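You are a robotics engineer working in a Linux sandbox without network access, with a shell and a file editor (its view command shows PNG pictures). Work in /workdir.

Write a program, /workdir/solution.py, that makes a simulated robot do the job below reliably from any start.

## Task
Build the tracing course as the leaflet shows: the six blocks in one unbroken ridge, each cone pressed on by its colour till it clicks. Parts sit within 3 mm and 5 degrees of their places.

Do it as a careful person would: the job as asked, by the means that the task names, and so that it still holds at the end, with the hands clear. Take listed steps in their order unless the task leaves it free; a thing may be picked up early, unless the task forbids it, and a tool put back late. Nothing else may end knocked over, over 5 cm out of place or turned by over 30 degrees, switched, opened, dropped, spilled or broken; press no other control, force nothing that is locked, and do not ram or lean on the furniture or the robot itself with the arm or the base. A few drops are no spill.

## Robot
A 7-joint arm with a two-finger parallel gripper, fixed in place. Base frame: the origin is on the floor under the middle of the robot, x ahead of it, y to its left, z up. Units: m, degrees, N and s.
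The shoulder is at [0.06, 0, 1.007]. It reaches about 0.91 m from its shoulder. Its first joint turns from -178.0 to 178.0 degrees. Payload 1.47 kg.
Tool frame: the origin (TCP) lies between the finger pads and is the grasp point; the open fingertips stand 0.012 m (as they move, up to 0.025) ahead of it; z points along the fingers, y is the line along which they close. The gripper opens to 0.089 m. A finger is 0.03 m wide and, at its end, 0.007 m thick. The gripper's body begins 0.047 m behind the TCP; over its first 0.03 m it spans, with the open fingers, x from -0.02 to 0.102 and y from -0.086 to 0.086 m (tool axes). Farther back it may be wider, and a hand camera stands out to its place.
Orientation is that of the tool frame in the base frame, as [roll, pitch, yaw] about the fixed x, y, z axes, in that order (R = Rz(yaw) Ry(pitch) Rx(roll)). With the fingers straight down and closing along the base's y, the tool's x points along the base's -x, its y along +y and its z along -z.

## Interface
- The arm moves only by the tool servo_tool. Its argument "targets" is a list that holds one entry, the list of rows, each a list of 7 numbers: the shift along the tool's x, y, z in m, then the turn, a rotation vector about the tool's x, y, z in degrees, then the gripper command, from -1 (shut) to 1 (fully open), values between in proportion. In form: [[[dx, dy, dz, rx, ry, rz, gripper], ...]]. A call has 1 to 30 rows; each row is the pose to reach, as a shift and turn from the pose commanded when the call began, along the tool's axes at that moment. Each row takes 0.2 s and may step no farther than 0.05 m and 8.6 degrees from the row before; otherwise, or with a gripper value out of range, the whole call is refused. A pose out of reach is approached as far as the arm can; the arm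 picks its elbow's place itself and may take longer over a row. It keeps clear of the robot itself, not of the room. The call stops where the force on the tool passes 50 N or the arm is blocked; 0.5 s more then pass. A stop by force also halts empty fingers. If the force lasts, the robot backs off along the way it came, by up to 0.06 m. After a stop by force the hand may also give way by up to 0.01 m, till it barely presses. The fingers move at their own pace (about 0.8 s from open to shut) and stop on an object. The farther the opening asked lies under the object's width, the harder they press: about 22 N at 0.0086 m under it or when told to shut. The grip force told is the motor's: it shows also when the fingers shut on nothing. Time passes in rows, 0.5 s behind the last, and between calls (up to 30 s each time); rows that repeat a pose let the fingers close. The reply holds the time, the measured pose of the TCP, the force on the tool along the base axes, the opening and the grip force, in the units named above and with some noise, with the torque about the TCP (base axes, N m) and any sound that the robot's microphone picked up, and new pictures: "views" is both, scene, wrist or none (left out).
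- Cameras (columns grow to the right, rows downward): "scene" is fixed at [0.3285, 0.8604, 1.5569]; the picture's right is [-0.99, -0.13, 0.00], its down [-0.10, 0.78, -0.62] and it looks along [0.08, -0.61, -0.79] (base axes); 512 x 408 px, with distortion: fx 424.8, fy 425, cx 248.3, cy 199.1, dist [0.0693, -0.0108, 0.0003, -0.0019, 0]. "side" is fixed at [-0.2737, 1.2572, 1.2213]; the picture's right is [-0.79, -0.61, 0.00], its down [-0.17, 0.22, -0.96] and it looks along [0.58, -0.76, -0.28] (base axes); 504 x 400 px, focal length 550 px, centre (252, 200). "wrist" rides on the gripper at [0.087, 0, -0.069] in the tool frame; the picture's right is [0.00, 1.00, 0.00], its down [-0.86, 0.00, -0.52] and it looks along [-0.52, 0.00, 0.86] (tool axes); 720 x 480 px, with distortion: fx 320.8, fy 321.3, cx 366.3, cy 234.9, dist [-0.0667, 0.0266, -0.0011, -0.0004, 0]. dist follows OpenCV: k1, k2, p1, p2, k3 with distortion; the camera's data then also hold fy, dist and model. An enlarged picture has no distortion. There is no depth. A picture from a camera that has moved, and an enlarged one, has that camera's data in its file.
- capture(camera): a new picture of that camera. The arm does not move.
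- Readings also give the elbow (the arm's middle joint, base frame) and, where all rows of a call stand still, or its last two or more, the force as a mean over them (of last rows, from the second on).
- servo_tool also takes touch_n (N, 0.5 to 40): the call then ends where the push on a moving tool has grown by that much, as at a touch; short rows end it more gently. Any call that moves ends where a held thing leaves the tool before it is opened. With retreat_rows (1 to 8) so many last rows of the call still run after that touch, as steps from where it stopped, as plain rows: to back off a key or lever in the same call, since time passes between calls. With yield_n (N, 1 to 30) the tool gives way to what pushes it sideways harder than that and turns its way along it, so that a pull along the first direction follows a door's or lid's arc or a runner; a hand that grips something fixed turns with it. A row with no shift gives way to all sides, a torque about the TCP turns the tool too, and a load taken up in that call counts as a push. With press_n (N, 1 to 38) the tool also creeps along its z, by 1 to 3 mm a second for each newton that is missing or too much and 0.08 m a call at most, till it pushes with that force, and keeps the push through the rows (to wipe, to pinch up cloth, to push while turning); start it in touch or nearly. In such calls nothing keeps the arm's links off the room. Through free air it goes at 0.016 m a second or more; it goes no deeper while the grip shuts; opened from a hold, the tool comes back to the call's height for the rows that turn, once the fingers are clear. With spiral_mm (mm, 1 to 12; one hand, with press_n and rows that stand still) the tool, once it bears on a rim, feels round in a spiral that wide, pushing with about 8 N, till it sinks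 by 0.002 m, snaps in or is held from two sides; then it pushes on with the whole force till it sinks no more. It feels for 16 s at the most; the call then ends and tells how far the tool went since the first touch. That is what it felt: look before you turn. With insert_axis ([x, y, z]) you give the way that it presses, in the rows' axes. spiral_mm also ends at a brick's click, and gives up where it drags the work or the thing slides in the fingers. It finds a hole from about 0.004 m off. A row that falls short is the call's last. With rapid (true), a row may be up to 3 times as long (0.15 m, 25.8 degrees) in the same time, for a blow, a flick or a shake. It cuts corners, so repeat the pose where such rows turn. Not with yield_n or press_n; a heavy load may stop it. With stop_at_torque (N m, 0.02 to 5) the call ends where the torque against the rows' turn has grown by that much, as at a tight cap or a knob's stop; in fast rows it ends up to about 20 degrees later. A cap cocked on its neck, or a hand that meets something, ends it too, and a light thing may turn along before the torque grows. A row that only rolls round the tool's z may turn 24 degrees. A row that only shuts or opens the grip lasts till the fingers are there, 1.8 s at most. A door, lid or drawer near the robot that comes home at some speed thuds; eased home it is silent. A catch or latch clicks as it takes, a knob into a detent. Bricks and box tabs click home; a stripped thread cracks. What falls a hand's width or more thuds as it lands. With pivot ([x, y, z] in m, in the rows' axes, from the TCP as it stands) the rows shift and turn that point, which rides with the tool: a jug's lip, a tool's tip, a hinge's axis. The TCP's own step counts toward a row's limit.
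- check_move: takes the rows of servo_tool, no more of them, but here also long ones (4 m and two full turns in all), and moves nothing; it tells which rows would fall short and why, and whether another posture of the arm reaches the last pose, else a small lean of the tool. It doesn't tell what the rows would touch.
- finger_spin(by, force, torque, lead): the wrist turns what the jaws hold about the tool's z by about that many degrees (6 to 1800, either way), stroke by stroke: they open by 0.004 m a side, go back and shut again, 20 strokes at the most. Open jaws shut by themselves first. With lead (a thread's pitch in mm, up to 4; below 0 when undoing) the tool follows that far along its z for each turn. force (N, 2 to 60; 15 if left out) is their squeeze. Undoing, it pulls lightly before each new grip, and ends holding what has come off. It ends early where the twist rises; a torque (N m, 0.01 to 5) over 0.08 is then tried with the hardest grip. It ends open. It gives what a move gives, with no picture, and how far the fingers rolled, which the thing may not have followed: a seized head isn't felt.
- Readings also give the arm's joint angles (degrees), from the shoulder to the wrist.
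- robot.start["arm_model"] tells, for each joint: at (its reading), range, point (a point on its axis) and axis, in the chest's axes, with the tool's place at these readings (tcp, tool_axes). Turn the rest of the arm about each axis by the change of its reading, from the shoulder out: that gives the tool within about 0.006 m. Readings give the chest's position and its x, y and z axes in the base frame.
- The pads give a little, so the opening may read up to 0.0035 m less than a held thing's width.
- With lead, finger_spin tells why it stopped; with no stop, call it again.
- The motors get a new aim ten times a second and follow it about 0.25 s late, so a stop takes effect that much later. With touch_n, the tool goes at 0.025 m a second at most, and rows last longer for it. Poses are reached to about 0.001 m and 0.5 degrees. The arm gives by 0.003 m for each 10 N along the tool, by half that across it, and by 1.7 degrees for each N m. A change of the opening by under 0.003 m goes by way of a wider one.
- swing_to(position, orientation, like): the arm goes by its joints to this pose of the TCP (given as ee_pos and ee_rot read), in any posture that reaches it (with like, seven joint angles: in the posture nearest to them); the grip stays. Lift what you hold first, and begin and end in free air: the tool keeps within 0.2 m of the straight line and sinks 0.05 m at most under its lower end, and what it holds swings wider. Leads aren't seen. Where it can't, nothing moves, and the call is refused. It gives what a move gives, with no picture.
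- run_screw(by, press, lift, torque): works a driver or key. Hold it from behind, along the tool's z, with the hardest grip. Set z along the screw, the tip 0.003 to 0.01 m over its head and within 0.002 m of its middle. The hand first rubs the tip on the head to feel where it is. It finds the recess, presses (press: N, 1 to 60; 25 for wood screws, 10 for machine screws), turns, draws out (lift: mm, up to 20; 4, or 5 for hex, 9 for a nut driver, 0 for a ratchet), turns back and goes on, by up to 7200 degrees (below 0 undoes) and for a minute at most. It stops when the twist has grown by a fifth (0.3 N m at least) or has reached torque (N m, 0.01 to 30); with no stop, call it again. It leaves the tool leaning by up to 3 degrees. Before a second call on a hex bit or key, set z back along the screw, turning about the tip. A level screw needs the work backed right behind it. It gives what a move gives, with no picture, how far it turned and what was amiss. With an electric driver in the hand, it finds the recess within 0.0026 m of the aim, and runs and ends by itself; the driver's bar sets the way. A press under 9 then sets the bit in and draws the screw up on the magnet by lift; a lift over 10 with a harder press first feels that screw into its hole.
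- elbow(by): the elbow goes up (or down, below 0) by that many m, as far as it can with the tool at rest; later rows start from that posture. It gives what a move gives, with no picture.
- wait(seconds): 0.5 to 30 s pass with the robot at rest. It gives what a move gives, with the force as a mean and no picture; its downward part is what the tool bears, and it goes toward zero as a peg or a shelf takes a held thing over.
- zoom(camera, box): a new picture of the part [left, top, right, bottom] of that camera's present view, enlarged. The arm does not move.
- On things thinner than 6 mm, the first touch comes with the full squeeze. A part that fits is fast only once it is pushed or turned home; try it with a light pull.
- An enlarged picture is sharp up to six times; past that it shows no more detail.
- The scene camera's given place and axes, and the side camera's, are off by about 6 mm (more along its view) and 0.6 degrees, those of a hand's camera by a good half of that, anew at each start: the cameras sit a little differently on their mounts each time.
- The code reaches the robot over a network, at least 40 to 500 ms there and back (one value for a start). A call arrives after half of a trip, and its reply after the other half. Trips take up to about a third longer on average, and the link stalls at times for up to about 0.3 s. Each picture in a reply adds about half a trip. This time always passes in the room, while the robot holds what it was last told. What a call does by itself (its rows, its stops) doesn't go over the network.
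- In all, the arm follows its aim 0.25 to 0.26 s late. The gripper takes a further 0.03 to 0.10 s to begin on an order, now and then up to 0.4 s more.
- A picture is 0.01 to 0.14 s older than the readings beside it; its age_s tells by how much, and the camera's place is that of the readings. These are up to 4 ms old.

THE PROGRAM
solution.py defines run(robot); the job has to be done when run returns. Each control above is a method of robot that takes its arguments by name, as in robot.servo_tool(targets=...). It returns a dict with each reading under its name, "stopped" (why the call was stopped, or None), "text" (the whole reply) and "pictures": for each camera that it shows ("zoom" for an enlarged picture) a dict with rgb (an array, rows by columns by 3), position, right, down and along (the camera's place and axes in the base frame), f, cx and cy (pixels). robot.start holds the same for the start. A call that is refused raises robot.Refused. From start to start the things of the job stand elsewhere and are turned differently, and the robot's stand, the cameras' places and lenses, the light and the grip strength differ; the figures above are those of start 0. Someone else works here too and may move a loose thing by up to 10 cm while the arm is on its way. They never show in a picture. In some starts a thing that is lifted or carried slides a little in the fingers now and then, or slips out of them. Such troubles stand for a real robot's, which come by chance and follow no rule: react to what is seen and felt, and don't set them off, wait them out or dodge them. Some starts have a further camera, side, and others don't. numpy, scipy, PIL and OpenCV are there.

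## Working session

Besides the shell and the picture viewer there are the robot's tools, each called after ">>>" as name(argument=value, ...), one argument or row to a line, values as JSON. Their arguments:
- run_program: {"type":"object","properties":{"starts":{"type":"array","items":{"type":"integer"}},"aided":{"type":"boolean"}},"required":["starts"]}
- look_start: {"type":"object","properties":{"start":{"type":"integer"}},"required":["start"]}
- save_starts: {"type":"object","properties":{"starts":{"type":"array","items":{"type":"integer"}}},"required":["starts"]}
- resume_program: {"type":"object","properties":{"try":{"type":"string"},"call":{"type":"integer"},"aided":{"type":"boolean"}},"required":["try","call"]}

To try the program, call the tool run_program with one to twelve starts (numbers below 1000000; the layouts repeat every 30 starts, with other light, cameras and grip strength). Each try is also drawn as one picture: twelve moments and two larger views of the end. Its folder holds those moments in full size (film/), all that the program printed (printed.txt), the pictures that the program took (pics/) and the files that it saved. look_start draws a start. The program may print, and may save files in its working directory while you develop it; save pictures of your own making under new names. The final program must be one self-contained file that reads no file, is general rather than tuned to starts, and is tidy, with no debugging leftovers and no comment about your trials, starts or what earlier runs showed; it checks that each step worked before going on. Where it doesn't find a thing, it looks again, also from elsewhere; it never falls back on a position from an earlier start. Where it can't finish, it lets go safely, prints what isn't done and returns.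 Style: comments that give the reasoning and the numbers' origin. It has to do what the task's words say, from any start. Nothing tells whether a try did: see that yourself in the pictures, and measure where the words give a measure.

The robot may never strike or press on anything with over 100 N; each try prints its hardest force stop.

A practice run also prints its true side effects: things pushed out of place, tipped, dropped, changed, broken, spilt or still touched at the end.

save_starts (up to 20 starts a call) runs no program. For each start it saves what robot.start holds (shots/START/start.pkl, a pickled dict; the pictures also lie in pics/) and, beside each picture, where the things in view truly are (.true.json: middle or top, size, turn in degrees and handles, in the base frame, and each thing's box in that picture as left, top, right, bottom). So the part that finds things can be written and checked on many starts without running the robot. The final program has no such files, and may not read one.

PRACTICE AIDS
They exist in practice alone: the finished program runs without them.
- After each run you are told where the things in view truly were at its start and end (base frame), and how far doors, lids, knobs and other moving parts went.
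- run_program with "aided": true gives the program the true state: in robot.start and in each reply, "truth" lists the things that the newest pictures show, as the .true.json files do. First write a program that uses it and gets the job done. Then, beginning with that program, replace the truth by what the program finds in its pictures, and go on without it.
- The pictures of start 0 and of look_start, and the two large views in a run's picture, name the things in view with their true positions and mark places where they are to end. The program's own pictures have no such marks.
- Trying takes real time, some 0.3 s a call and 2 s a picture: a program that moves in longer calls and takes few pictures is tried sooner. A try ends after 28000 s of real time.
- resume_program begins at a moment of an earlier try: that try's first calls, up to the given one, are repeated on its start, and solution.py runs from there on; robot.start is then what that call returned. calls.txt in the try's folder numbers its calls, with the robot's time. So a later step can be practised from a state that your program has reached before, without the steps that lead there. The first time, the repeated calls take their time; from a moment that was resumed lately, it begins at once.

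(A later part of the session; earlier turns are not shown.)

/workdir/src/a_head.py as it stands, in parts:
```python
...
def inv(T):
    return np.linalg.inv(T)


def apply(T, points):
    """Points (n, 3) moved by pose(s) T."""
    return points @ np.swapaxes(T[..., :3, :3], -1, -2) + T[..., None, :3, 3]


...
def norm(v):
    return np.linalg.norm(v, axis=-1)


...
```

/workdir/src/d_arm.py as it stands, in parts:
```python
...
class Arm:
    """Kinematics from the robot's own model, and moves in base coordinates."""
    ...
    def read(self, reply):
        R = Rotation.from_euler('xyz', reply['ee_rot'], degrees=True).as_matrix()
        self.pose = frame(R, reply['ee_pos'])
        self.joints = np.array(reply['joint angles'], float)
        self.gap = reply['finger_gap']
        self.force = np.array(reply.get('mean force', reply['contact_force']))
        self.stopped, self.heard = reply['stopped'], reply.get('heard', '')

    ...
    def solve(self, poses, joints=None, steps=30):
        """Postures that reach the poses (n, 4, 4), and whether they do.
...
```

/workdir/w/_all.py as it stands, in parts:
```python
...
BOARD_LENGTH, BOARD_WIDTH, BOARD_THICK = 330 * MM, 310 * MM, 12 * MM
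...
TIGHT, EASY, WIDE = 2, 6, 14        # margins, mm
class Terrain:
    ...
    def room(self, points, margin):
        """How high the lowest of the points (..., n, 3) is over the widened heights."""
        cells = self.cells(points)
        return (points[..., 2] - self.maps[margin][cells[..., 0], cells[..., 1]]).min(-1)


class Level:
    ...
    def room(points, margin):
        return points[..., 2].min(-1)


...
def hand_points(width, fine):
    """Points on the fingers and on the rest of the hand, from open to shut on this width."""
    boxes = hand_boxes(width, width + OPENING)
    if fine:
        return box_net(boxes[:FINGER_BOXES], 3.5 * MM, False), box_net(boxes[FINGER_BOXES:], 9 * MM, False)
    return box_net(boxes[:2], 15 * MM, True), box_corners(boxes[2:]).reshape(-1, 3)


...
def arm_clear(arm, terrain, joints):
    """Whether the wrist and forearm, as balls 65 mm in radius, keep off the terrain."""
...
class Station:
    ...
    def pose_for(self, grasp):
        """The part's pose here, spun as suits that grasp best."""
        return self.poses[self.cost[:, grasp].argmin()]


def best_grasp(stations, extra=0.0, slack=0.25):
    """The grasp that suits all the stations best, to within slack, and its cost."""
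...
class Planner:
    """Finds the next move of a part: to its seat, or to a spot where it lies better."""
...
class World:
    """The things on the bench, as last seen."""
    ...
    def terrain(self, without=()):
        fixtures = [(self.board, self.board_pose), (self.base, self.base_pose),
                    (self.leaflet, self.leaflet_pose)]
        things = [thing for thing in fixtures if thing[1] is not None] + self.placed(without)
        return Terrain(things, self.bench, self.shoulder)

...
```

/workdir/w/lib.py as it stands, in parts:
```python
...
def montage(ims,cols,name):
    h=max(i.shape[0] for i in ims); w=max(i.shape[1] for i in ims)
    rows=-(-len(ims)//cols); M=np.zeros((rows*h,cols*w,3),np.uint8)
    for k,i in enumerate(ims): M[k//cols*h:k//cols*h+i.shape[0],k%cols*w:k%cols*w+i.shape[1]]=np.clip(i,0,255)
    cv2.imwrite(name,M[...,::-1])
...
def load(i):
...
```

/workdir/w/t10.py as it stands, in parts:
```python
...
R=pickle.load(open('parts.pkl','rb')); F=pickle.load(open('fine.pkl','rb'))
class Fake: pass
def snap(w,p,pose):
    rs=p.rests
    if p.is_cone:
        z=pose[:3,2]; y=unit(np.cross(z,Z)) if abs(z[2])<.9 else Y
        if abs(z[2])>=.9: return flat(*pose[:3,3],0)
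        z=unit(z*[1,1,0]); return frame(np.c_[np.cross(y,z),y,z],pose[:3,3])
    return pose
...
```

```bash
cd /workdir; cat src/e_plan.py src/f_world.py
```

```text
# ---------------------------------------------------------------- room for the hand

OPENING = 10 * MM       # the fingers open this much wider than the part
TRAVEL = 100 * MM       # height over the bench for crossing it: the built peak stands 82 mm
TIGHT, EASY, WIDE = 2, 6, 14        # margins, mm


class Terrain:
    """The height of everything on the bench in 1 mm cells, widened by each margin.

    What is over it is free, and stays free on any way straight up.
    """
    HALF = 1000

    def __init__(self, things, bench, shoulder):
        heights = np.full((2 * self.HALF,) * 2, bench, np.float32)
        for shape, pose in things:
            for corners, planes in zip(shape.pieces, shape.planes):
                cells = self.cells(apply(pose, corners))
                (i0, j0), (i1, j1) = cells.min(0), cells.max(0) + 1
                normals = planes[:, :3] @ pose[:3, :3].T + 1e-7 * Z
                xy = (grid(range(i0, i1), range(j0, j1)) - self.HALF) * MM - pose[:2, 3]
                z = pose[2, 3] - (xy @ normals[:, :2].T + planes[:, 3]) / normals[:, 2]
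                top, bottom = z[:, normals[:, 2] > 0].min(1), z[:, normals[:, 2] < 0].max(1)
                patch = heights[i0:i1, j0:j1]
                np.maximum(patch, np.where(top >= bottom, top, 0).reshape(patch.shape), out=patch)
        # The robot's own column, with its shoulder: 85 mm in radius.
        cv2.circle(heights, self.cells(shoulder)[::-1].tolist(), 85, shoulder[2] + 0.1, -1)
        self.maps = {m: cv2.dilate(heights, cv2.getStructuringElement(cv2.MORPH_ELLIPSE, (2 * m + 1,) * 2))
                     for m in (TIGHT, EASY, WIDE)}

    def cells(self, points):
        return np.clip(np.rint(points[..., :2] / MM).astype(int) + self.HALF, 0, 2 * self.HALF - 1)

    def room(self, points, margin):
        """How high the lowest of the points (..., n, 3) is over the widened heights."""
        cells = self.cells(points)
        return (points[..., 2] - self.maps[margin][cells[..., 0], cells[..., 1]]).min(-1)


class Level:
    """Stands in for the terrain where a part would lie on open ground."""

    @staticmethod
    def room(points, margin):
        return points[..., 2].min(-1)


def box_net(boxes, pitch, edges_only):
    """Points on the boxes' faces, or on their edges alone."""
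    nets = []
    for low, high in boxes:
        net = grid(*[np.linspace(a, b, int(np.ceil((b - a) / pitch)) + 1) for a, b in zip(low, high)])
        nets.append(net[np.sum((net == low) | (net == high), 1) > edges_only])
    return np.concatenate(nets)


@lru_cache
def hand_points(width, fine):
    """Points on the fingers and on the rest of the hand, from open to shut on this width."""
    boxes = hand_boxes(width, width + OPENING)
    if fine:
        return box_net(boxes[:FINGER_BOXES], 3.5 * MM, False), box_net(boxes[FINGER_BOXES:], 9 * MM, False)
    return box_net(boxes[:2], 15 * MM, True), box_corners(boxes[2:]).reshape(-1, 3)


def hand_cost(terrain, tools, width, fine):
    """0 for tool poses with ample room, more for tight ones, inf where the hand would touch."""
    fingers, body = (apply(tools, points) for points in hand_points(width, fine))
    fits = (terrain.room(fingers, TIGHT) > 2.5 * MM) & (terrain.room(body, EASY) > 6 * MM)
    cost = (np.clip(1 - terrain.room(fingers, EASY) / (6 * MM), 0, 1)
            + np.clip(1 - terrain.room(body, WIDE) / (15 * MM), 0, 1))
    return np.where(fits, cost, np.inf)


def arm_clear(arm, terrain, joints):
    """Whether the wrist and forearm, as balls 65 mm in radius, keep off the terrain."""
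    points, _, tool = arm.chain(joints)
    middles = [tool[:, :3, 3] - back * tool[:, :3, 2] for back in (0.21, 0.25)]
    middles += [points[:, 5] + share * (points[:, 3] - points[:, 5]) for share in (0, 0.15, 0.3)]
    ball = 65 * MM * unit(grid([-1, 0, 1], [-1, 0, 1], [-1, 0]))
    return terrain.room((np.stack(middles, 1)[:, :, None] + ball).reshape(len(joints), -1, 3), WIDE) > 0


def raised(tools, height, load=np.zeros((1, 3))):
    """The tool poses moved up till the hand and its load are over this height.

    They move in the plane of the pads, so that a leaning part stays between them.
    """
    closing = tools[..., :3, 1]
    up = Z - closing * np.clip(closing[..., 2:], -0.5, 0.5)
    points = np.concatenate([*hand_points(BLOCK_LENGTH, False), load])
    lack = np.maximum(0, height - apply(tools, points)[..., 2].min(-1))
    return shifted(tools, up * (lack / up[..., 2])[..., None])


# ---------------------------------------------------------------- choosing grasps

REGRASP = 2.5           # the cost of setting a part down and taking it anew


class Grasps:
    """All ways to hold a part: the tool's pose in its frame, the width, and a cost."""

    def __init__(self, part):
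        poses, widths, costs = [], [], []
        for (axis, width, cells), side, tilt in itertools.product(part.holds, (1, -1), range(0, 360, 10)):
            if part.is_cone and side < 0:       # its spins cover that
                continue
            z = rot(tilt * axis) @ -Z
            R = np.c_[np.cross(side * axis, z), side * axis, z]
            x, _, depth = (cells @ R).T
            # The middle of the pads' ends, across and along the fingers. The part
            # stays 6 mm short of the palm.
            deepest = (part.corners @ z).min() + finger_tip(width) + 41 * MM
            ends = grid((x.min() + x.max()) / 2 + np.arange(-18, 19, 2) * MM, [0],
                        np.arange(depth.min() + 5 * MM, min(deepest, depth.max() + 14 * MM), 2 * MM))
            under = ((abs(x - ends[:, :1]) < PAD_WIDTH / 2 - MM) & (depth < ends[:, 2:] - MM)
                     & (depth > ends[:, 2:] - PAD_LENGTH))
            # Ample is 3.6 square cm of a face, or 22 mm of a cone's side.
            share = under.sum(1) / (11 if part.is_cone else 90)
            middle = under @ cells / np.maximum(under.sum(1), 1)[:, None]
            lopsided = abs(middle @ R[:, 0] - ends[:, 0])
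            cost = 2 * np.maximum(0, 1 - share) + (norm(middle - part.centre) + lopsided) / (30 * MM)
            good = share > (0.4 if part.is_cone else 0.2)
            poses.append(frame(R, (ends[good] - Z * finger_tip(width)) @ R.T))
            widths.append(np.full(good.sum(), width))
            costs.append(cost[good])
        self.poses, self.widths, self.costs = map(np.concatenate, (poses, widths, costs))


class Station:
    """A place for a part, and what it costs to hold it there, by spin and grasp.

    The costs begin as cheap lower bounds; check() makes some of them exact. With no
    arm, reach is not asked for.
    """

    def __init__(self, part, grasps, pose, terrain, arm=None, bench=0.0, is_seat=False):
        self.grasps, self.terrain, self.arm, self.bench = grasps, terrain, arm, bench
        self.poses = pose @ (part.spins if arm else part.spins[:1])
        along = np.einsum('kab,nb->kna', self.poses[:, :3, :3], grasps.poses[:, :3, 2])
        tilt = angle(along, -Z)
        self.cost = np.where(tilt < 72, (tilt / (25 if is_seat else 50)) ** 2, np.inf)
        self.checked = np.full(len(grasps.costs), arm is None)
        if arm:
            wrist = apply(self.poses, grasps.poses[:, :3, 3]) - arm.wrist_back * along
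            self.cost[norm(wrist - arm.shoulder) > arm.wrist_reach] = np.inf
        if is_seat:
            # Best with the fingers closing across the row and the camera over its free end.
            axes = np.einsum('kb,nbc->knc', part.spins[:, 0, :3], grasps.poses[:, :3, :2])
            free_end = -1 if part.colour == 'green' else 1
            self.cost += 0.6 * abs(axes[..., 1]) + 0.2 * (1 - free_end * axes[..., 0])
        self.base_cost = self.cost.copy()
        self.rate(np.arange(len(grasps.costs)), False)

    def rate(self, indices, fine):
        for width in np.unique(self.grasps.widths[indices]):
            some = indices[self.grasps.widths[indices] == width]
            spin, at = np.nonzero(np.isfinite(self.cost[:, some]))
            at = some[at]
            tools = self.poses[spin] @ self.grasps.poses[at]
            cost = self.base_cost[spin, at] + hand_cost(self.terrain, tools, width, fine)
            self.cost[spin, at] = np.maximum(self.cost[spin, at], cost)

    def check(self, indices):
        indices = indices[~self.checked[indices]]
        self.checked[indices] = True
        self.rate(indices, True)
        spin, at = np.nonzero(np.isfinite(self.cost[:, indices]))
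        if len(at):
            tools = self.poses[spin] @ self.grasps.poses[indices[at]]
            joints, low = self.arm.solve(tools)
            _, high = self.arm.solve(raised(tools, self.bench + TRAVEL), joints, steps=8)
            good = low & high & arm_clear(self.arm, self.terrain, joints)
            self.cost[spin, indices[at]] += np.where(good, self.arm.strain(joints), np.inf)

    def pose_for(self, grasp):
        """The part's pose here, spun as suits that grasp best."""
        return self.poses[self.cost[:, grasp].argmin()]


def best_grasp(stations, extra=0.0, slack=0.25):
    """The grasp that suits all the stations best, to within slack, and its cost."""
    while True:
        total = stations[0].grasps.costs + extra + sum(s.cost.min(0) for s in stations)
        exact = np.all([s.checked for s in stations], 0)
        best = np.where(exact, total, np.inf).argmin()
        cost = total[best] if exact[best] else np.inf
        hopeful = np.flatnonzero(~exact & (total < cost - slack))
        if not len(hopeful):
            return best, cost
        hopeful = hopeful[np.argsort(total[hopeful])]
        # The most hopeful, and a spread of the rest: near-equal grasps fail alike.
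        batch = np.unique(np.r_[hopeful[:24], hopeful[::len(hopeful) // 24 + 1]])
        for station in stations:
            station.check(batch)
            batch = batch[np.isfinite(station.cost[:, batch].min(0))]


@dataclass
class Step:
    """Take a part from one pose to another with one grasp."""
    part: Part
    start: np.ndarray
    end: np.ndarray
    grasp: np.ndarray
    width: float
    is_seat: bool


class Planner:
    """Finds the next move of a part: to its seat, or to a spot where it lies better."""

    def __init__(self, world, arm, part, without=()):
        self.world, self.arm, self.part = world, arm, part
        self.grasps = grasps_of(part)
        self.terrain = world.terrain([part, *without])
        self.here = self.station(world.poses[part])

    def station(self, pose, is_seat=False):
        return Station(self.part, self.grasps, pose, self.terrain, self.arm, self.world.bench, is_seat)

    def step(self, there, grasp, is_seat=False):
        return Step(self.part, self.here.pose_for(grasp), there.pose_for(grasp),
                    self.grasps.poses[grasp], self.grasps.widths[grasp], is_seat)

    def parks(self, rest):
        for spot in self.world.free_spots(self.part):
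            yield [self.station(flat(*spot, yaw) @ rest) for yaw in
                   ([0] if self.part.is_cone and rest[2, 2] > 0.9 else range(0, 360, 45))]

    def toward_seat(self):
        """The first step of the cheapest way to the seat, or None."""
        seat = self.station(self.world.base_pose @ self.part.seat, True)
        grasp, best = best_grasp([self.here, seat])
        step = self.step(seat, grasp, True) if best < np.inf else None
        if best < REGRASP + 1:
            return step
        # On open ground, what remains to do from each way to lie, and with each grasp.
        ideals = [Station(self.part, self.grasps, rest, Level) for rest in self.part.rests]
        costs = np.array([ideal.cost[0] for ideal in ideals])
        to_go = np.array([best_grasp([seat, ideal])[1] for ideal in ideals])
        for _ in range(3):
            onward = (costs + to_go[:, None]).min(0) + REGRASP
            to_go = np.minimum(to_go, (costs + self.grasps.costs + onward).min(1))
        bounds = REGRASP + to_go + [best_grasp([self.here, ideal])[1] for ideal in ideals]
        for i in np.argsort(bounds):
            for parks in self.parks(self.part.rests[i]) if bounds[i] < best - 1.5 else ():
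                for park in parks:
                    grasp, cost = best_grasp([self.here, park])
                    if cost + REGRASP + to_go[i] < best:
                        cost += REGRASP + min(best_grasp([park, seat])[1], best_grasp([park], onward)[1])
                        if cost < best:
                            best, step = cost, self.step(park, grasp)
                if best < bounds[i] + 1.5:
                    break
        return step

    def aside(self):
        """A step that sets the part down on a free spot the way it lies, or None."""
        rests = self.part.rests
        for parks in self.parks(rests[np.argmax(rests[:, 2, :3] @ self.here.poses[0, 2, :3])]):
            for park in parks:
                grasp, cost = best_grasp([self.here, park])
                if cost < np.inf:
                    return self.step(park, grasp)
        return None


grasps_of = lru_cache(Grasps)


def next_step(world, arm, part):
    """The next move for this part, or for a loose one that is in its way."""
    step = Planner(world, arm, part).toward_seat()
    places = np.array([world.poses[part], world.base_pose @ part.seat])[:, :3, 3]
    distance = {other: norm(places - world.poses[other][:3, 3]).min()
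                for other in world.loose() if other is not part and other in world.poses}
    near = sorted((other for other in distance if distance[other] < 0.12), key=distance.get)
    for movers in [[other] for other in near] + [near]:
        if not step and movers and Planner(world, arm, part, movers).toward_seat():
            step = Planner(world, arm, movers[0]).aside()
    if not step:
        raise Trouble(f'no way found to take the {part.name} to its place')
    return step


# ---------------------------------------------------------------- what is where

BENCH_GUESS = 0.74      # a usual bench height, to begin the search from


class World:
    """The things on the bench, as last seen."""

    def __init__(self, shoulder):
        self.shoulder = shoulder
        self.parts, self.base = make_parts(), make_base()
        self.board, self.leaflet = make_board(), make_leaflet()
        self.bench = BENCH_GUESS
        self.board_pose = self.base_pose = self.leaflet_pose = None
        self.poses, self.seated = {}, set()

    def loose(self):
        return [part for part in self.parts if part not in self.seated]

    def placed(self, without=()):
        """(shape, pose) pairs of the parts whose places are known."""
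        return [(part, pose) for part, pose in self.poses.items() if part not in without]

    def terrain(self, without=()):
        fixtures = [(self.board, self.board_pose), (self.base, self.base_pose),
                    (self.leaflet, self.leaflet_pose)]
        things = [thing for thing in fixtures if thing[1] is not None] + self.placed(without)
        return Terrain(things, self.bench, self.shoulder)

    def free_spots(self, part, count=4):
        """Spots on the board with room round them, those at an easy reach first."""
        ticks = [np.arange(-size / 2 + 35 * MM, size / 2 - 34 * MM, 10 * MM)
                 for size in (BOARD_LENGTH, BOARD_WIDTH)]
        spots = apply(self.board_pose, grid(*ticks, [0]))
        beside = abs(apply(inv(self.base_pose), spots)[:, :2]) - [BASE_LENGTH / 2, BASE_WIDTH / 2]
        room = norm(np.maximum(beside, 0))
        for other, pose in self.placed([part]):
            room = np.minimum(room, norm(spots[:, None, :2] - apply(pose, other.corners)[:, :2]).min(1))
        merit = np.minimum(room, 70 * MM) - 0.2 * abs(norm(spots[:, :2] - self.shoulder[:2]) - 0.47)
        merit[room < 40 * MM] = -np.inf
        chosen = []
        while len(chosen) < count and merit.max() > -np.inf:
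            chosen.append(spots[merit.argmax()])
            merit[norm(spots - chosen[-1]) < 60 * MM] = -np.inf
        return chosen
```

```bash
cd /workdir; cat w/collect_main.py w/lib.py w/t8.py w/t10.py w/run8.sh
```

```text
import pickle
BENCH=0.74
def camera_pose(target, heading, slant, distance):
    h = rot(heading * Z) @ X
    along = h * np.sin(np.radians(slant)) - Z * np.cos(np.radians(slant))
    right = np.cross(h, -Z)
    return frame(np.c_[right, np.cross(along, right), along], target - distance * along)

def run(robot):
    arm=Arm(robot)
    s=robot.start; p=s['pictures']['scene']; v=View(p,white_balance(p['rgb']))
    w=View(s['pictures']['wrist'],np.ones(3))
    mount=inv(arm.pose)@w.told
    board,sc=search_board(Plan([v],[0.06,0,0.75],0.9,0.01))
    mid=board[:3,3]; out=mid-arm.shoulder; az=np.degrees(np.arctan2(out[1],out[0]))
    D=[dict(s)]
    arm.set_gap(0.0)
    arm.move(shifted(arm.pose,Z*max(0.005,1.08-arm.pose[2,3])))
    sense=np.sign(arm.joints[6])
    for j7,slants,h in ((135,(28,20,36),0.38),(45,(28,20,12),0.38),(0,(0,),0.52),(-45,(28,20,12),0.38),(-135,(28,20,36),0.38)):
        for slant in slants:
            pose=camera_pose(mid,az+180-sense*j7,slant,h/np.cos(np.radians(slant)))@inv(mount)
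            pose[2,3]=max(pose[2,3],BENCH+0.32)
            q,ok=arm.solve(pose[None])
            if ok[0]: break
        for laps in (0,1,-1):
            path=line(arm.pose,pose,laps=laps)
            qs=arm.follow(path,arm.joints)
            if qs is not None: break
        if qs is None or j7==135:
            try: arm.swing_to(pose,q[0])
            except Trouble as e: print(e); arm.run(path)
        else: arm.run(path)
        if False:
            print('   before',np.round(arm.joints),arm.pose[:3,3]); e=robot.elbow(by=0.3); arm.read(e); print('   elbow',arm.pose[:3,3],e['time_s'],e['stopped'])
        r=robot.capture(camera='wrist')
        r=dict(r); r['tool']=arm.pose; r['gap']=arm.gap
        D.append(r)
    pickle.dump(D,open('D.pkl','wb'))
import glob, pickle, json, time, sys, os
_src=''.join(open(f).read() for f in sorted(glob.glob('/workdir/src/*.py')))
open('/workdir/w/_all.py','w').write(_src)
exec(compile(_src,'/workdir/w/_all.py','exec'))
np.set_printoptions(precision=4,suppress=True,linewidth=180)
def montage(ims,cols,name):
    h=max(i.shape[0] for i in ims); w=max(i.shape[1] for i in ims)
    rows=-(-len(ims)//cols); M=np.zeros((rows*h,cols*w,3),np.uint8)
    for k,i in enumerate(ims): M[k//cols*h:k//cols*h+i.shape[0],k%cols*w:k%cols*w+i.shape[1]]=np.clip(i,0,255)
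    cv2.imwrite(name,M[...,::-1])
COL=dict(orange=(255,140,0),green=(0,200,0),red=(255,0,0),wood=(120,90,40),blue=(80,140,255),dark=(90,0,120),white=(255,255,255))
def labelimg(masks):
    im=0
    for k,m in masks.items(): im=im+np.float32(m)[...,None]*np.array(COL[k])
    return np.clip(im,0,255).astype(np.uint8)
def load(i):
    f=[x for x in sorted(glob.glob(f'/workdir/runs/01[0-3]_start{i}/D.pkl'))][-1]
    D=pickle.load(open(f,'rb')); T={}
    for d in D:
        for t in d['truth']: T[t['name']]=t
    gains=white_balance(D[3]['pictures']['wrist']['rgb'])
    views=[]
    for d in D[1:]:
        v=View(d['pictures']['wrist'],gains); v.hand=(make_hand(0.0),inv(v.told)@d['tool']); views.append(v)
    return D,T,views
def draw(view,things,scale=1,box=None,base=None):
    im=np.clip(view.rgb if base is None else base,0,255).astype(np.uint8)
    x0,y0=0,0
    if box is not None:
        x0,y0,x1,y1=[int(b) for b in box]
        im=cv2.copyMakeBorder(im,400,400,400,400,0)[y0+400:y1+400,x0+400:x1+400]
    im=cv2.resize(im,None,fx=scale,fy=scale,interpolation=cv2.INTER_CUBIC)
    for shape,pose in things:
        E=np.concatenate([shape.edges,shape.stripes]); w,e,eyes=edges_facing(view,E,pose[None]); P=E[e,0]
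        P=P[~hidden(shape,P,eyes,-0.0004)]
        for p in (view.project(apply(pose,P))-[x0,y0]+0.5)*scale-0.5:
            cv2.circle(im,(int(round(p[0])),int(round(p[1]))),0 if scale<3 else 1,(255,0,255) if not isinstance(shape,Part) else (0,0,255),-1)
    return im
def yaw(T): return float(np.degrees(np.arctan2(T[1,0],T[0,0])))
def wrap(a,p=360): return (a+p/2)%p-p/2
from lib import *
B,BO,L=make_base(),make_board(),make_leaflet(); parts=make_parts()
F=pickle.load(open('fine.pkl','rb'))
NAME={p.name:p.name for p in parts}; NAME['green cone']='start cone'; NAME['red cone']='finish cone'
patches=Shape()
for x in (-PIN_X,PIN_X): patches.piece([rectangle(.024,.016,z,x,-.022) for z in (0,.001)])
ims=[];OUT={}
starts=list(map(int,sys.argv[1:])) or range(30)
for i in starts:
    D,T,views=load(i); mount,P=F[i]; t=time.time()
    for v in views: v.camera=v.told@mount
    bench=P[0,2,3]-BOARD_THICK
    ticks=np.arange(-.42,.42,.004)
    pts=grid(ticks,ticks,np.arange(.006,.05,.006))+[*P[0,:2,3],bench]
    res={}
    for col in ('orange','green','red'):
        vox=carve(views,col,pts,[(L,P[2]),(patches,P[1])])
        ps=[p for p in parts if p.colour==col]
        L_=lumps(vox,0.02,len(ps)+3)
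        places=[]
        for m in L_:
            q=abs(apply(inv(P[0]),np.array([[*m,0]]))[0,:2])-[BOARD_LENGTH/2,BOARD_WIDTH/2]
            pl=[frame(p=np.r_[m,bench+z]) for z,ok in ((0,q.max()>-.005),(BOARD_THICK,q.max()<.005)) if ok]
            if -0.005<q.max()<0.03:
                k=q.argmax(); o=P[0,:3,k]*np.sign(apply(inv(P[0]),np.array([[*m,0]]))[0,k])
                pl.append(frame(rot(22*np.cross(Z,o)),np.r_[m,bench+0.006]-0.005*o))
            places.append(pl)
        res.update(identify(ps,places,views,[]))
    print('start',i,'t %.1f'%(time.time()-t))
    for p in parts:
        pose,sc,lead=res[p]; tt=T[NAME[p.name]]
        c=apply(pose,(p.corners.max(0)+p.corners.min(0))[None]/2)[0]
        e=(c-tt['centre'])*1e3; tl=angle(pose[:3,2],Z)
        bad=norm(e)>3.5 or abs(tl-tt['tilt'])>6 or (not p.is_cone and tt['tilt']<30 and abs(wrap(yaw(pose)-tt['yaw']))>4)
        if bad or lead<0.1 or sc<0.35 or len(sys.argv)>1: print('   ','BAD' if bad else '   ',p.name,'sc %.2f lead %.2f'%(sc,lead),np.round(e,1),'yaw',round(wrap(yaw(pose)-tt['yaw'])),'tilt',round(float(tl)),tt['tilt'])
        if len(sys.argv)>1:
          for v in views:
            u=v.project(c); ims.append(draw(v,[(p,pose)],4,(u[0]-30,u[1]-30,u[0]+30,u[1]+30)))
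    OUT[i]={p.name:res[p] for p in parts}
if ims: montage(ims,10,'m.png')
else: pickle.dump(OUT,open('parts.pkl','wb'))
from lib import *
R=pickle.load(open('parts.pkl','rb')); F=pickle.load(open('fine.pkl','rb'))
class Fake: pass
def snap(w,p,pose):
    rs=p.rests
    if p.is_cone:
        z=pose[:3,2]; y=unit(np.cross(z,Z)) if abs(z[2])<.9 else Y
        if abs(z[2])>=.9: return flat(*pose[:3,3],0)
        z=unit(z*[1,1,0]); return frame(np.c_[np.cross(y,z),y,z],pose[:3,3])
    return pose
w=None
for i in list(map(int,sys.argv[1:])) or range(30):
    r=Fake(); r.start=pickle.load(open(f'/workdir/shots/{i}/start.pkl','rb')); arm=Arm(r)
    if w is None: w=World(arm.shoulder)
    mount,P=F[i]; w.board_pose,w.base_pose,w.leaflet_pose=P; w.bench=P[0,2,3]-BOARD_THICK-0.0005
    w.poses={p:snap(w,p,R[i][p.name][0]) for p in w.parts}; w.seated=set()
    out=[]; t0=time.time()
    for p in w.parts:
        for k in range(5):
            t=time.time()
            try: s=next_step(w,arm,p)
            except Trouble as e: out.append(f'!!!{p.name}'); w.seated.add(p); w.poses[p]=w.base_pose@p.seat; break
            a,b=s.start@s.grasp,s.end@s.grasp
            tl=lambda T: int(round(angle(T[:3,2],-Z)*(1 if T[2,0]>0 else -1)))
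            if not s.is_seat or abs(tl(a))>5 or abs(tl(b))>5 or k: out.append(f"{s.part.name.split()[0]}{'' if s.is_seat else '~%d'%angle(s.end[:3,2],Z)}({tl(a)},{tl(b)}{',X' if s.width>.03 else ''})")
            w.poses[s.part]=s.end
            if s.is_seat: w.seated.add(p); break
    print(i,' '.join(out),'t %.0f'%(time.time()-t0),flush=True)
export OMP_NUM_THREADS=1 OPENBLAS_NUM_THREADS=1
python3 t8.py 2>&1 | paste -sd' ' | sed 's/start/\nstart/g; s/  */ /g'
```

```bash
cd /workdir/w; export OMP_NUM_THREADS=1 OPENBLAS_NUM_THREADS=1; (python3 t10.py 4 5 6 7 8 9 10 11 12 13 14 15 16 > o1.txt 2>&1 &) ; python3 t10.py 17 18 19 20 21 22 23 24 25 26 27 28 29 > o2.txt 2>&1; sleep 20; cat o1.txt o2.txt
```

```text
4 ramp~0(-21,70,X) ramp(0,0) step~0(-40,50,X) step(0,0) hollow(-23,0) t 15
5 ramp~0(-30,60,X) ramp(0,-1) hollow(-10,-11) green~89(30,30) green(70,-19) red(10,9) t 14
6 ramp(67,-20,X) step~89(-2,0,X) step~0(-40,50,X) step(0,0) t 13
7 hollow(-10,-11) peak(-23,-1) t 7
8 ramp(-10,-11) hollow(-10,-11) wave~89(9,10,X) wave~0(60,-30,X) wave(0,-1) t 13
9 hollow(10,10) peak(61,-30) green(-10,-10) t 5
10  t 9
11 hollow~89(1,0,X) hollow~0(-30,60,X) hollow(0,-3) t 14
12 step(9,10) wave(-10,-10) green(20,20) t 7
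13 ramp(11,10) hollow(-10,-10) t 9
14 ramp(-10,-9) hollow(-10,-9) t 9
15 ramp(-30,-30) arch(-21,-20) step(-20,-20) hollow~0(-29,60,X) hollow(-10,-10) green(30,30) t 12
16 ramp~89(-9,-10) ramp(70,-20) step~89(-1,0) step~0(50,-40) step(0,-1) hollow~0(-19,70,X) hollow(-10,-10) green(20,20) t 24
17 ramp(-10,-9) hollow~0(51,-40,X) hollow(-10,-11) t 15
18 ramp(-10,-10) peak(-10,-10) wave(10,10) t 7
19 ramp(-10,-11) hollow(-10,-11) red~0(50,-40) red(0,-1) t 8
20 hollow(10,10) wave(-10,-10) green(10,10) t 6
21 step~89(-19,-20) step~0(50,-40) step(0,1) hollow(-10,-9) wave(11,11) green(20,19) t 13
22 wave(10,-10) t 7
23 ramp~89(-30,-30,X) ramp~0(-30,60,X) ramp(-10,-7) hollow~0(50,-40,X) hollow(-10,-7) wave(-10,-7) red(-20,-17) t 16
24 hollow~89(-29,70) hollow(50,-41) green(20,21) t 12
25 hollow(-10,-10) wave~89(0,0,X) wave~0(60,-30,X) wave(0,0) !!!green cone t 14
26 step~89(-10,30) step(70,-21) hollow~89(1,0) hollow(70,-21) green~89(0,0) green(70,-19) red(60,-31) t 17
27 ramp~0(-33,60,X) ramp(0,0) hollow(-10,-10) t 12
28 step(10,9) hollow(-10,-11) wave~89(10,10,X) wave~0(60,-30,X) wave(0,-1) green(10,11) t 15
29 ramp(-10,-10) green(10,10) red(60,-30) t 7
```

View /workdir/start0/pics/000_scene.png

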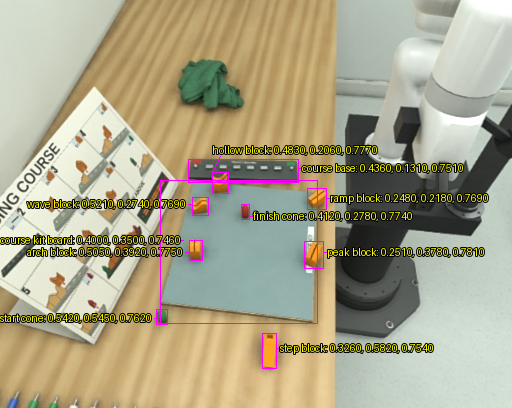

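```bash
cd /workdir/w; export OMP_NUM_THREADS=1; cat > t11.py <<'E'
from lib import *
names={}
for i in range(30):
    D,T,views=load(i)
    b=np.array(T['course kit board']['centre']); base=np.array(T['course base']['centre'])
    o=[]
    for n,t in T.items():
        if any(k in n for k in ('block','cone','course')): continue
        c=np.array(t.get('centre',t.get('top',[0,0,0])))
        parts=[np.array(u['centre']) for m,u in T.items() if 'block' in m or 'cone' in m or m=='course base']
        d=min(norm((c-p)[:2]) for p in parts)
        o.append(f"{n}:d{d:.2f} s{np.round(t.get('size',[0]),2).tolist()}")
    print(i,o)
E
python3 t11.py
```

```text
0 ['yellow plug:d0.18 s[0.01, 0.01, 0.05]', 'red plug:d0.19 s[0.01, 0.01, 0.05]']
1 ['yellow plug:d0.24 s[0.01, 0.01, 0.05]']
2 ['yellow plug:d0.24 s[0.01, 0.01, 0.05]', 'red plug:d0.25 s[0.01, 0.01, 0.05]']
3 ['yellow plug:d0.19 s[0.01, 0.01, 0.05]', 'red plug:d0.21 s[0.01, 0.01, 0.05]', 'white plug:d0.22 s[0.01, 0.01, 0.05]']
4 ['yellow plug:d0.20 s[0.01, 0.01, 0.05]', 'red plug:d0.25 s[0.01, 0.01, 0.05]']
5 ['yellow plug:d0.25 s[0.01, 0.01, 0.05]', 'red plug:d0.24 s[0.01, 0.01, 0.05]']
6 ['yellow plug:d0.25 s[0.01, 0.01, 0.05]', 'red plug:d0.26 s[0.01, 0.01, 0.05]', 'white plug:d0.27 s[0.01, 0.01, 0.05]']
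7 ['yellow plug:d0.27 s[0.01, 0.01, 0.05]']
8 ['yellow plug:d0.22 s[0.01, 0.01, 0.05]', 'red plug:d0.24 s[0.01, 0.01, 0.05]', 'white plug:d0.26 s[0.01, 0.01, 0.05]']
9 ['yellow plug:d0.24 s[0.01, 0.01, 0.05]']
10 ['green t-shirt:d0.44 s[0]', 'yellow plug:d0.29 s[0.01, 0.01, 0.05]', 'red plug:d0.29 s[0.01, 0.01, 0.05]', 'white plug:d0.30 s[0.01, 0.01, 0.05]']
11 ['yellow plug:d0.18 s[0.01, 0.01, 0.05]']
12 ['yellow plug:d0.23 s[0.01, 0.01, 0.05]']
13 ['yellow plug:d0.30 s[0.01, 0.01, 0.05]', 'red plug:d0.30 s[0.01, 0.01, 0.05]']
14 ['green t-shirt:d0.37 s[0]', 'yellow plug:d0.22 s[0.01, 0.01, 0.05]', 'red plug:d0.25 s[0.01, 0.01, 0.05]']
15 ['yellow plug:d0.19 s[0.01, 0.01, 0.05]', 'red plug:d0.21 s[0.01, 0.01, 0.05]']
16 ['green t-shirt:d0.36 s[0]', 'yellow plug:d0.20 s[0.01, 0.01, 0.05]', 'red plug:d0.20 s[0.01, 0.01, 0.05]']
17 ['yellow plug:d0.28 s[0.01, 0.01, 0.05]', 'red plug:d0.29 s[0.01, 0.01, 0.05]']
18 ['yellow plug:d0.22 s[0.01, 0.01, 0.05]', 'red plug:d0.25 s[0.01, 0.01, 0.05]', 'white plug:d0.27 s[0.01, 0.01, 0.05]']
19 ['yellow plug:d0.25 s[0.01, 0.01, 0.05]', 'red plug:d0.26 s[0.01, 0.01, 0.05]']
20 ['green t-shirt:d0.46 s[0]', 'yellow plug:d0.17 s[0.01, 0.01, 0.05]', 'red plug:d0.20 s[0.01, 0.01, 0.05]']
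21 ['yellow plug:d0.19 s[0.01, 0.01, 0.05]']
22 ['yellow plug:d0.26 s[0.01, 0.01, 0.05]', 'red plug:d0.27 s[0.01, 0.01, 0.05]']
23 ['yellow plug:d0.28 s[0.01, 0.01, 0.05]', 'red plug:d0.32 s[0.01, 0.01, 0.05]', 'white plug:d0.34 s[0.01, 0.01, 0.05]']
24 ['yellow plug:d0.19 s[0.01, 0.01, 0.05]', 'red plug:d0.20 s[0.01, 0.01, 0.05]']
25 ['yellow plug:d0.19 s[0.01, 0.01, 0.05]']
26 ['green t-shirt:d0.39 s[0]', 'yellow plug:d0.22 s[0.01, 0.01, 0.05]', 'red plug:d0.26 s[0.01, 0.01, 0.05]', 'white plug:d0.29 s[0.01, 0.01, 0.05]']
27 ['yellow plug:d0.19 s[0.01, 0.01, 0.05]', 'red plug:d0.20 s[0.01, 0.01, 0.05]']
28 ['yellow plug:d0.21 s[0.01, 0.01, 0.05]']
29 []
```

View /workdir/w/m_scene0.png

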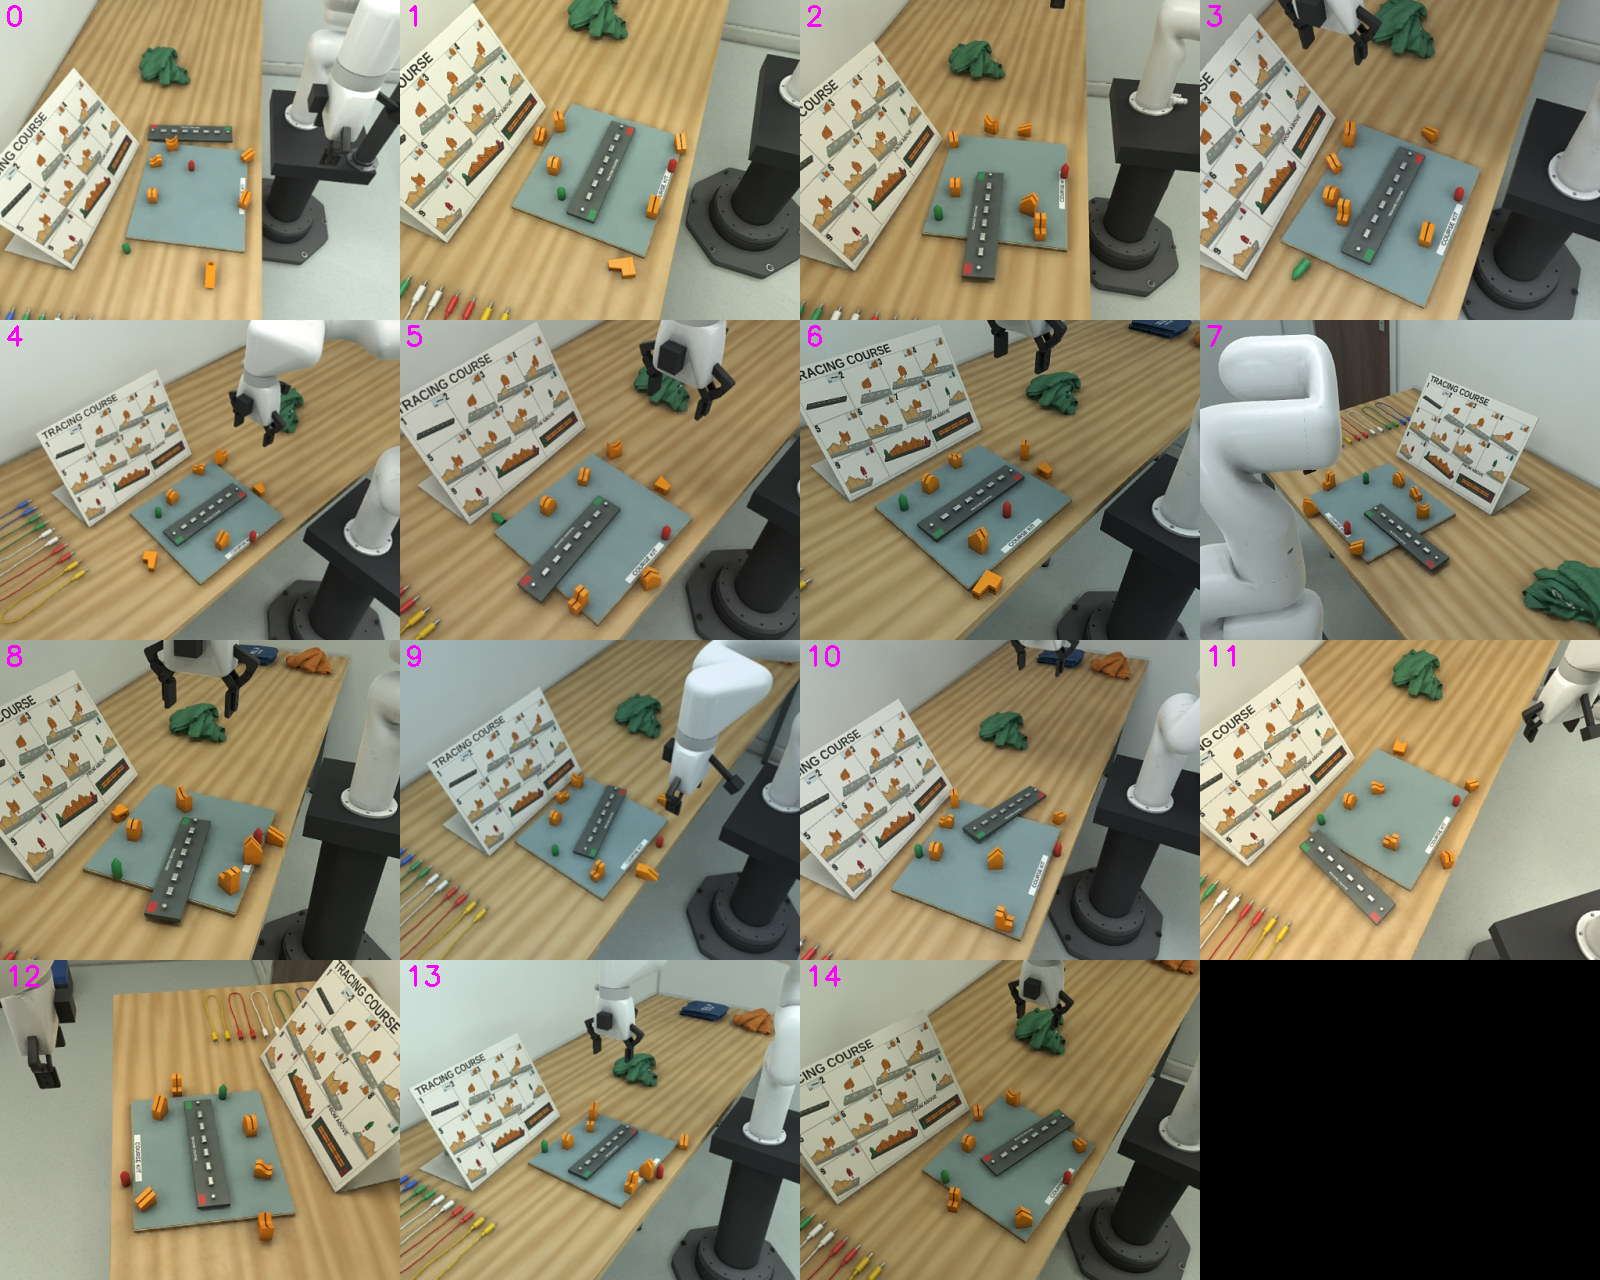

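```bash
cd /workdir/w; export OMP_NUM_THREADS=1; cat > t12.py <<'E'
from lib import *
exec(open('t10.py').read().split('w=None')[0])
i=25
r=Fake(); r.start=pickle.load(open(f'/workdir/shots/{i}/start.pkl','rb')); arm=Arm(r)
w=World(arm.shoulder)
mount,P=F[i]; w.board_pose,w.base_pose,w.leaflet_pose=P; w.bench=P[0,2,3]-BOARD_THICK-0.0005
w.poses={p:snap(w,p,R[i][p.name][0]) for p in w.parts}
for p in w.parts[:6]: w.poses[p]=w.base_pose@p.seat; w.seated.add(p)
p=w.parts[6]; print(w.poses[p], arm.shoulder, arm.wrist_back, arm.wrist_reach); print(w.leaflet_pose)
print('in leaflet frame',inv(w.leaflet_pose)@w.poses[p])
pl=Planner(w,arm,p); h=pl.here
print(np.isfinite(h.base_cost).sum(), np.isfinite(h.cost).sum())
g,c=best_grasp([h]); print(c); 
if c<np.inf: print(h.pose_for(g)@pl.grasps.poses[g])
sp,at=np.nonzero(np.isfinite(h.base_cost)); tools=h.poses[sp]@pl.grasps.poses[at]
q,ok=arm.solve(tools[::5]); print(ok.sum(),len(ok))
t=tools[::5][ok]
f,b=(apply(t,x) for x in hand_points(pl.grasps.widths[0],True))
rf,rb=pl.terrain.room(f,TIGHT),pl.terrain.room(b,EASY)
for k in np.argsort(-np.minimum(rf-.0025,rb-.006))[:10]: print(t[k,:3,2],t[k,:3,1],rf[k],rb[k],arm_clear(arm,pl.terrain,q[ok][k:k+1]))
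D,T,views=load(i); print(T['start cone'])
montage([np.clip(v.rgb,0,255) for v in views]+[D[0]['pictures']['scene']['rgb']],3,'m.png')
E
python3 t12.py
```

```text
[[ 0.      0.996   0.0894  0.6259]
 [ 0.     -0.0894  0.996   0.5755]
 [ 1.      0.     -0.      0.7513]
 [ 0.      0.      0.      1.    ]] [0.0601 0.     1.007 ] 0.24680525000083992 0.7248845835731533
[[ 0.0909  0.9957  0.0183  0.6573]
 [-0.9959  0.0908  0.0033  0.4061]
 [ 0.0017 -0.0185  0.9998  0.7406]
 [ 0.      0.      0.      1.    ]]
in leaflet frame [[ 0.0017  0.1795 -0.9838 -0.1715]
 [-0.0185  0.9836  0.1794 -0.0162]
 [ 0.9998  0.0179  0.005   0.0107]
 [ 0.      0.      0.      1.    ]]
6732 0
inf
1251 1347
[ 0.506   0.129  -0.8529] [-0.8626  0.0774 -0.5   ] -0.002737274674733836 0.02758320366726874 [ True]
[ 0.506   0.129  -0.8529] [ 0.8626 -0.0774  0.5   ] -0.00303804214109471 0.027282436200907867 [ True]
[ 0.4985  0.2987 -0.8138] [ 0.8626 -0.0774  0.5   ] -0.003968445648455332 0.022985614494633988 [ True]
[ 0.4985  0.2987 -0.8138] [-0.8626  0.0774 -0.5   ] -0.003968445648455332 0.022985614494633988 [ True]
[ 0.506   0.129  -0.8529] [-0.8626  0.0774 -0.5   ] -0.004241112006538206 0.02607936633546437 [ True]
[ 0.506   0.129  -0.8529] [ 0.8626 -0.0774  0.5   ] -0.00454187947289908 0.02425393446709545 [ True]
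[ 0.506   0.129  -0.8529] [-0.8626  0.0774 -0.5   ] -0.005044546671360561 0.025275931670642016 [ True]
[ 0.3886  0.7343 -0.5567] [ 0.8626 -0.0774  0.5   ] -0.005105847147403697 -0.0014725292480850527 [False]
[ 0.506   0.129  -0.8529] [ 0.8626 -0.0774  0.5   ] -0.005646081604082309 0.024674396737920268 [ True]
[ 0.506   0.129  -0.8529] [-0.8626  0.0774 -0.5   ] -0.005744949338342575 0.01206451406530551 [ True]
{'name': 'start cone', 'centre': [0.628, 0.597, 0.749], 'size': [0.019, 0.019, 0.044], 'yaw': -4.0, 'tilt': 90, 'foot_top_z': [0.736, 0.762]}
```

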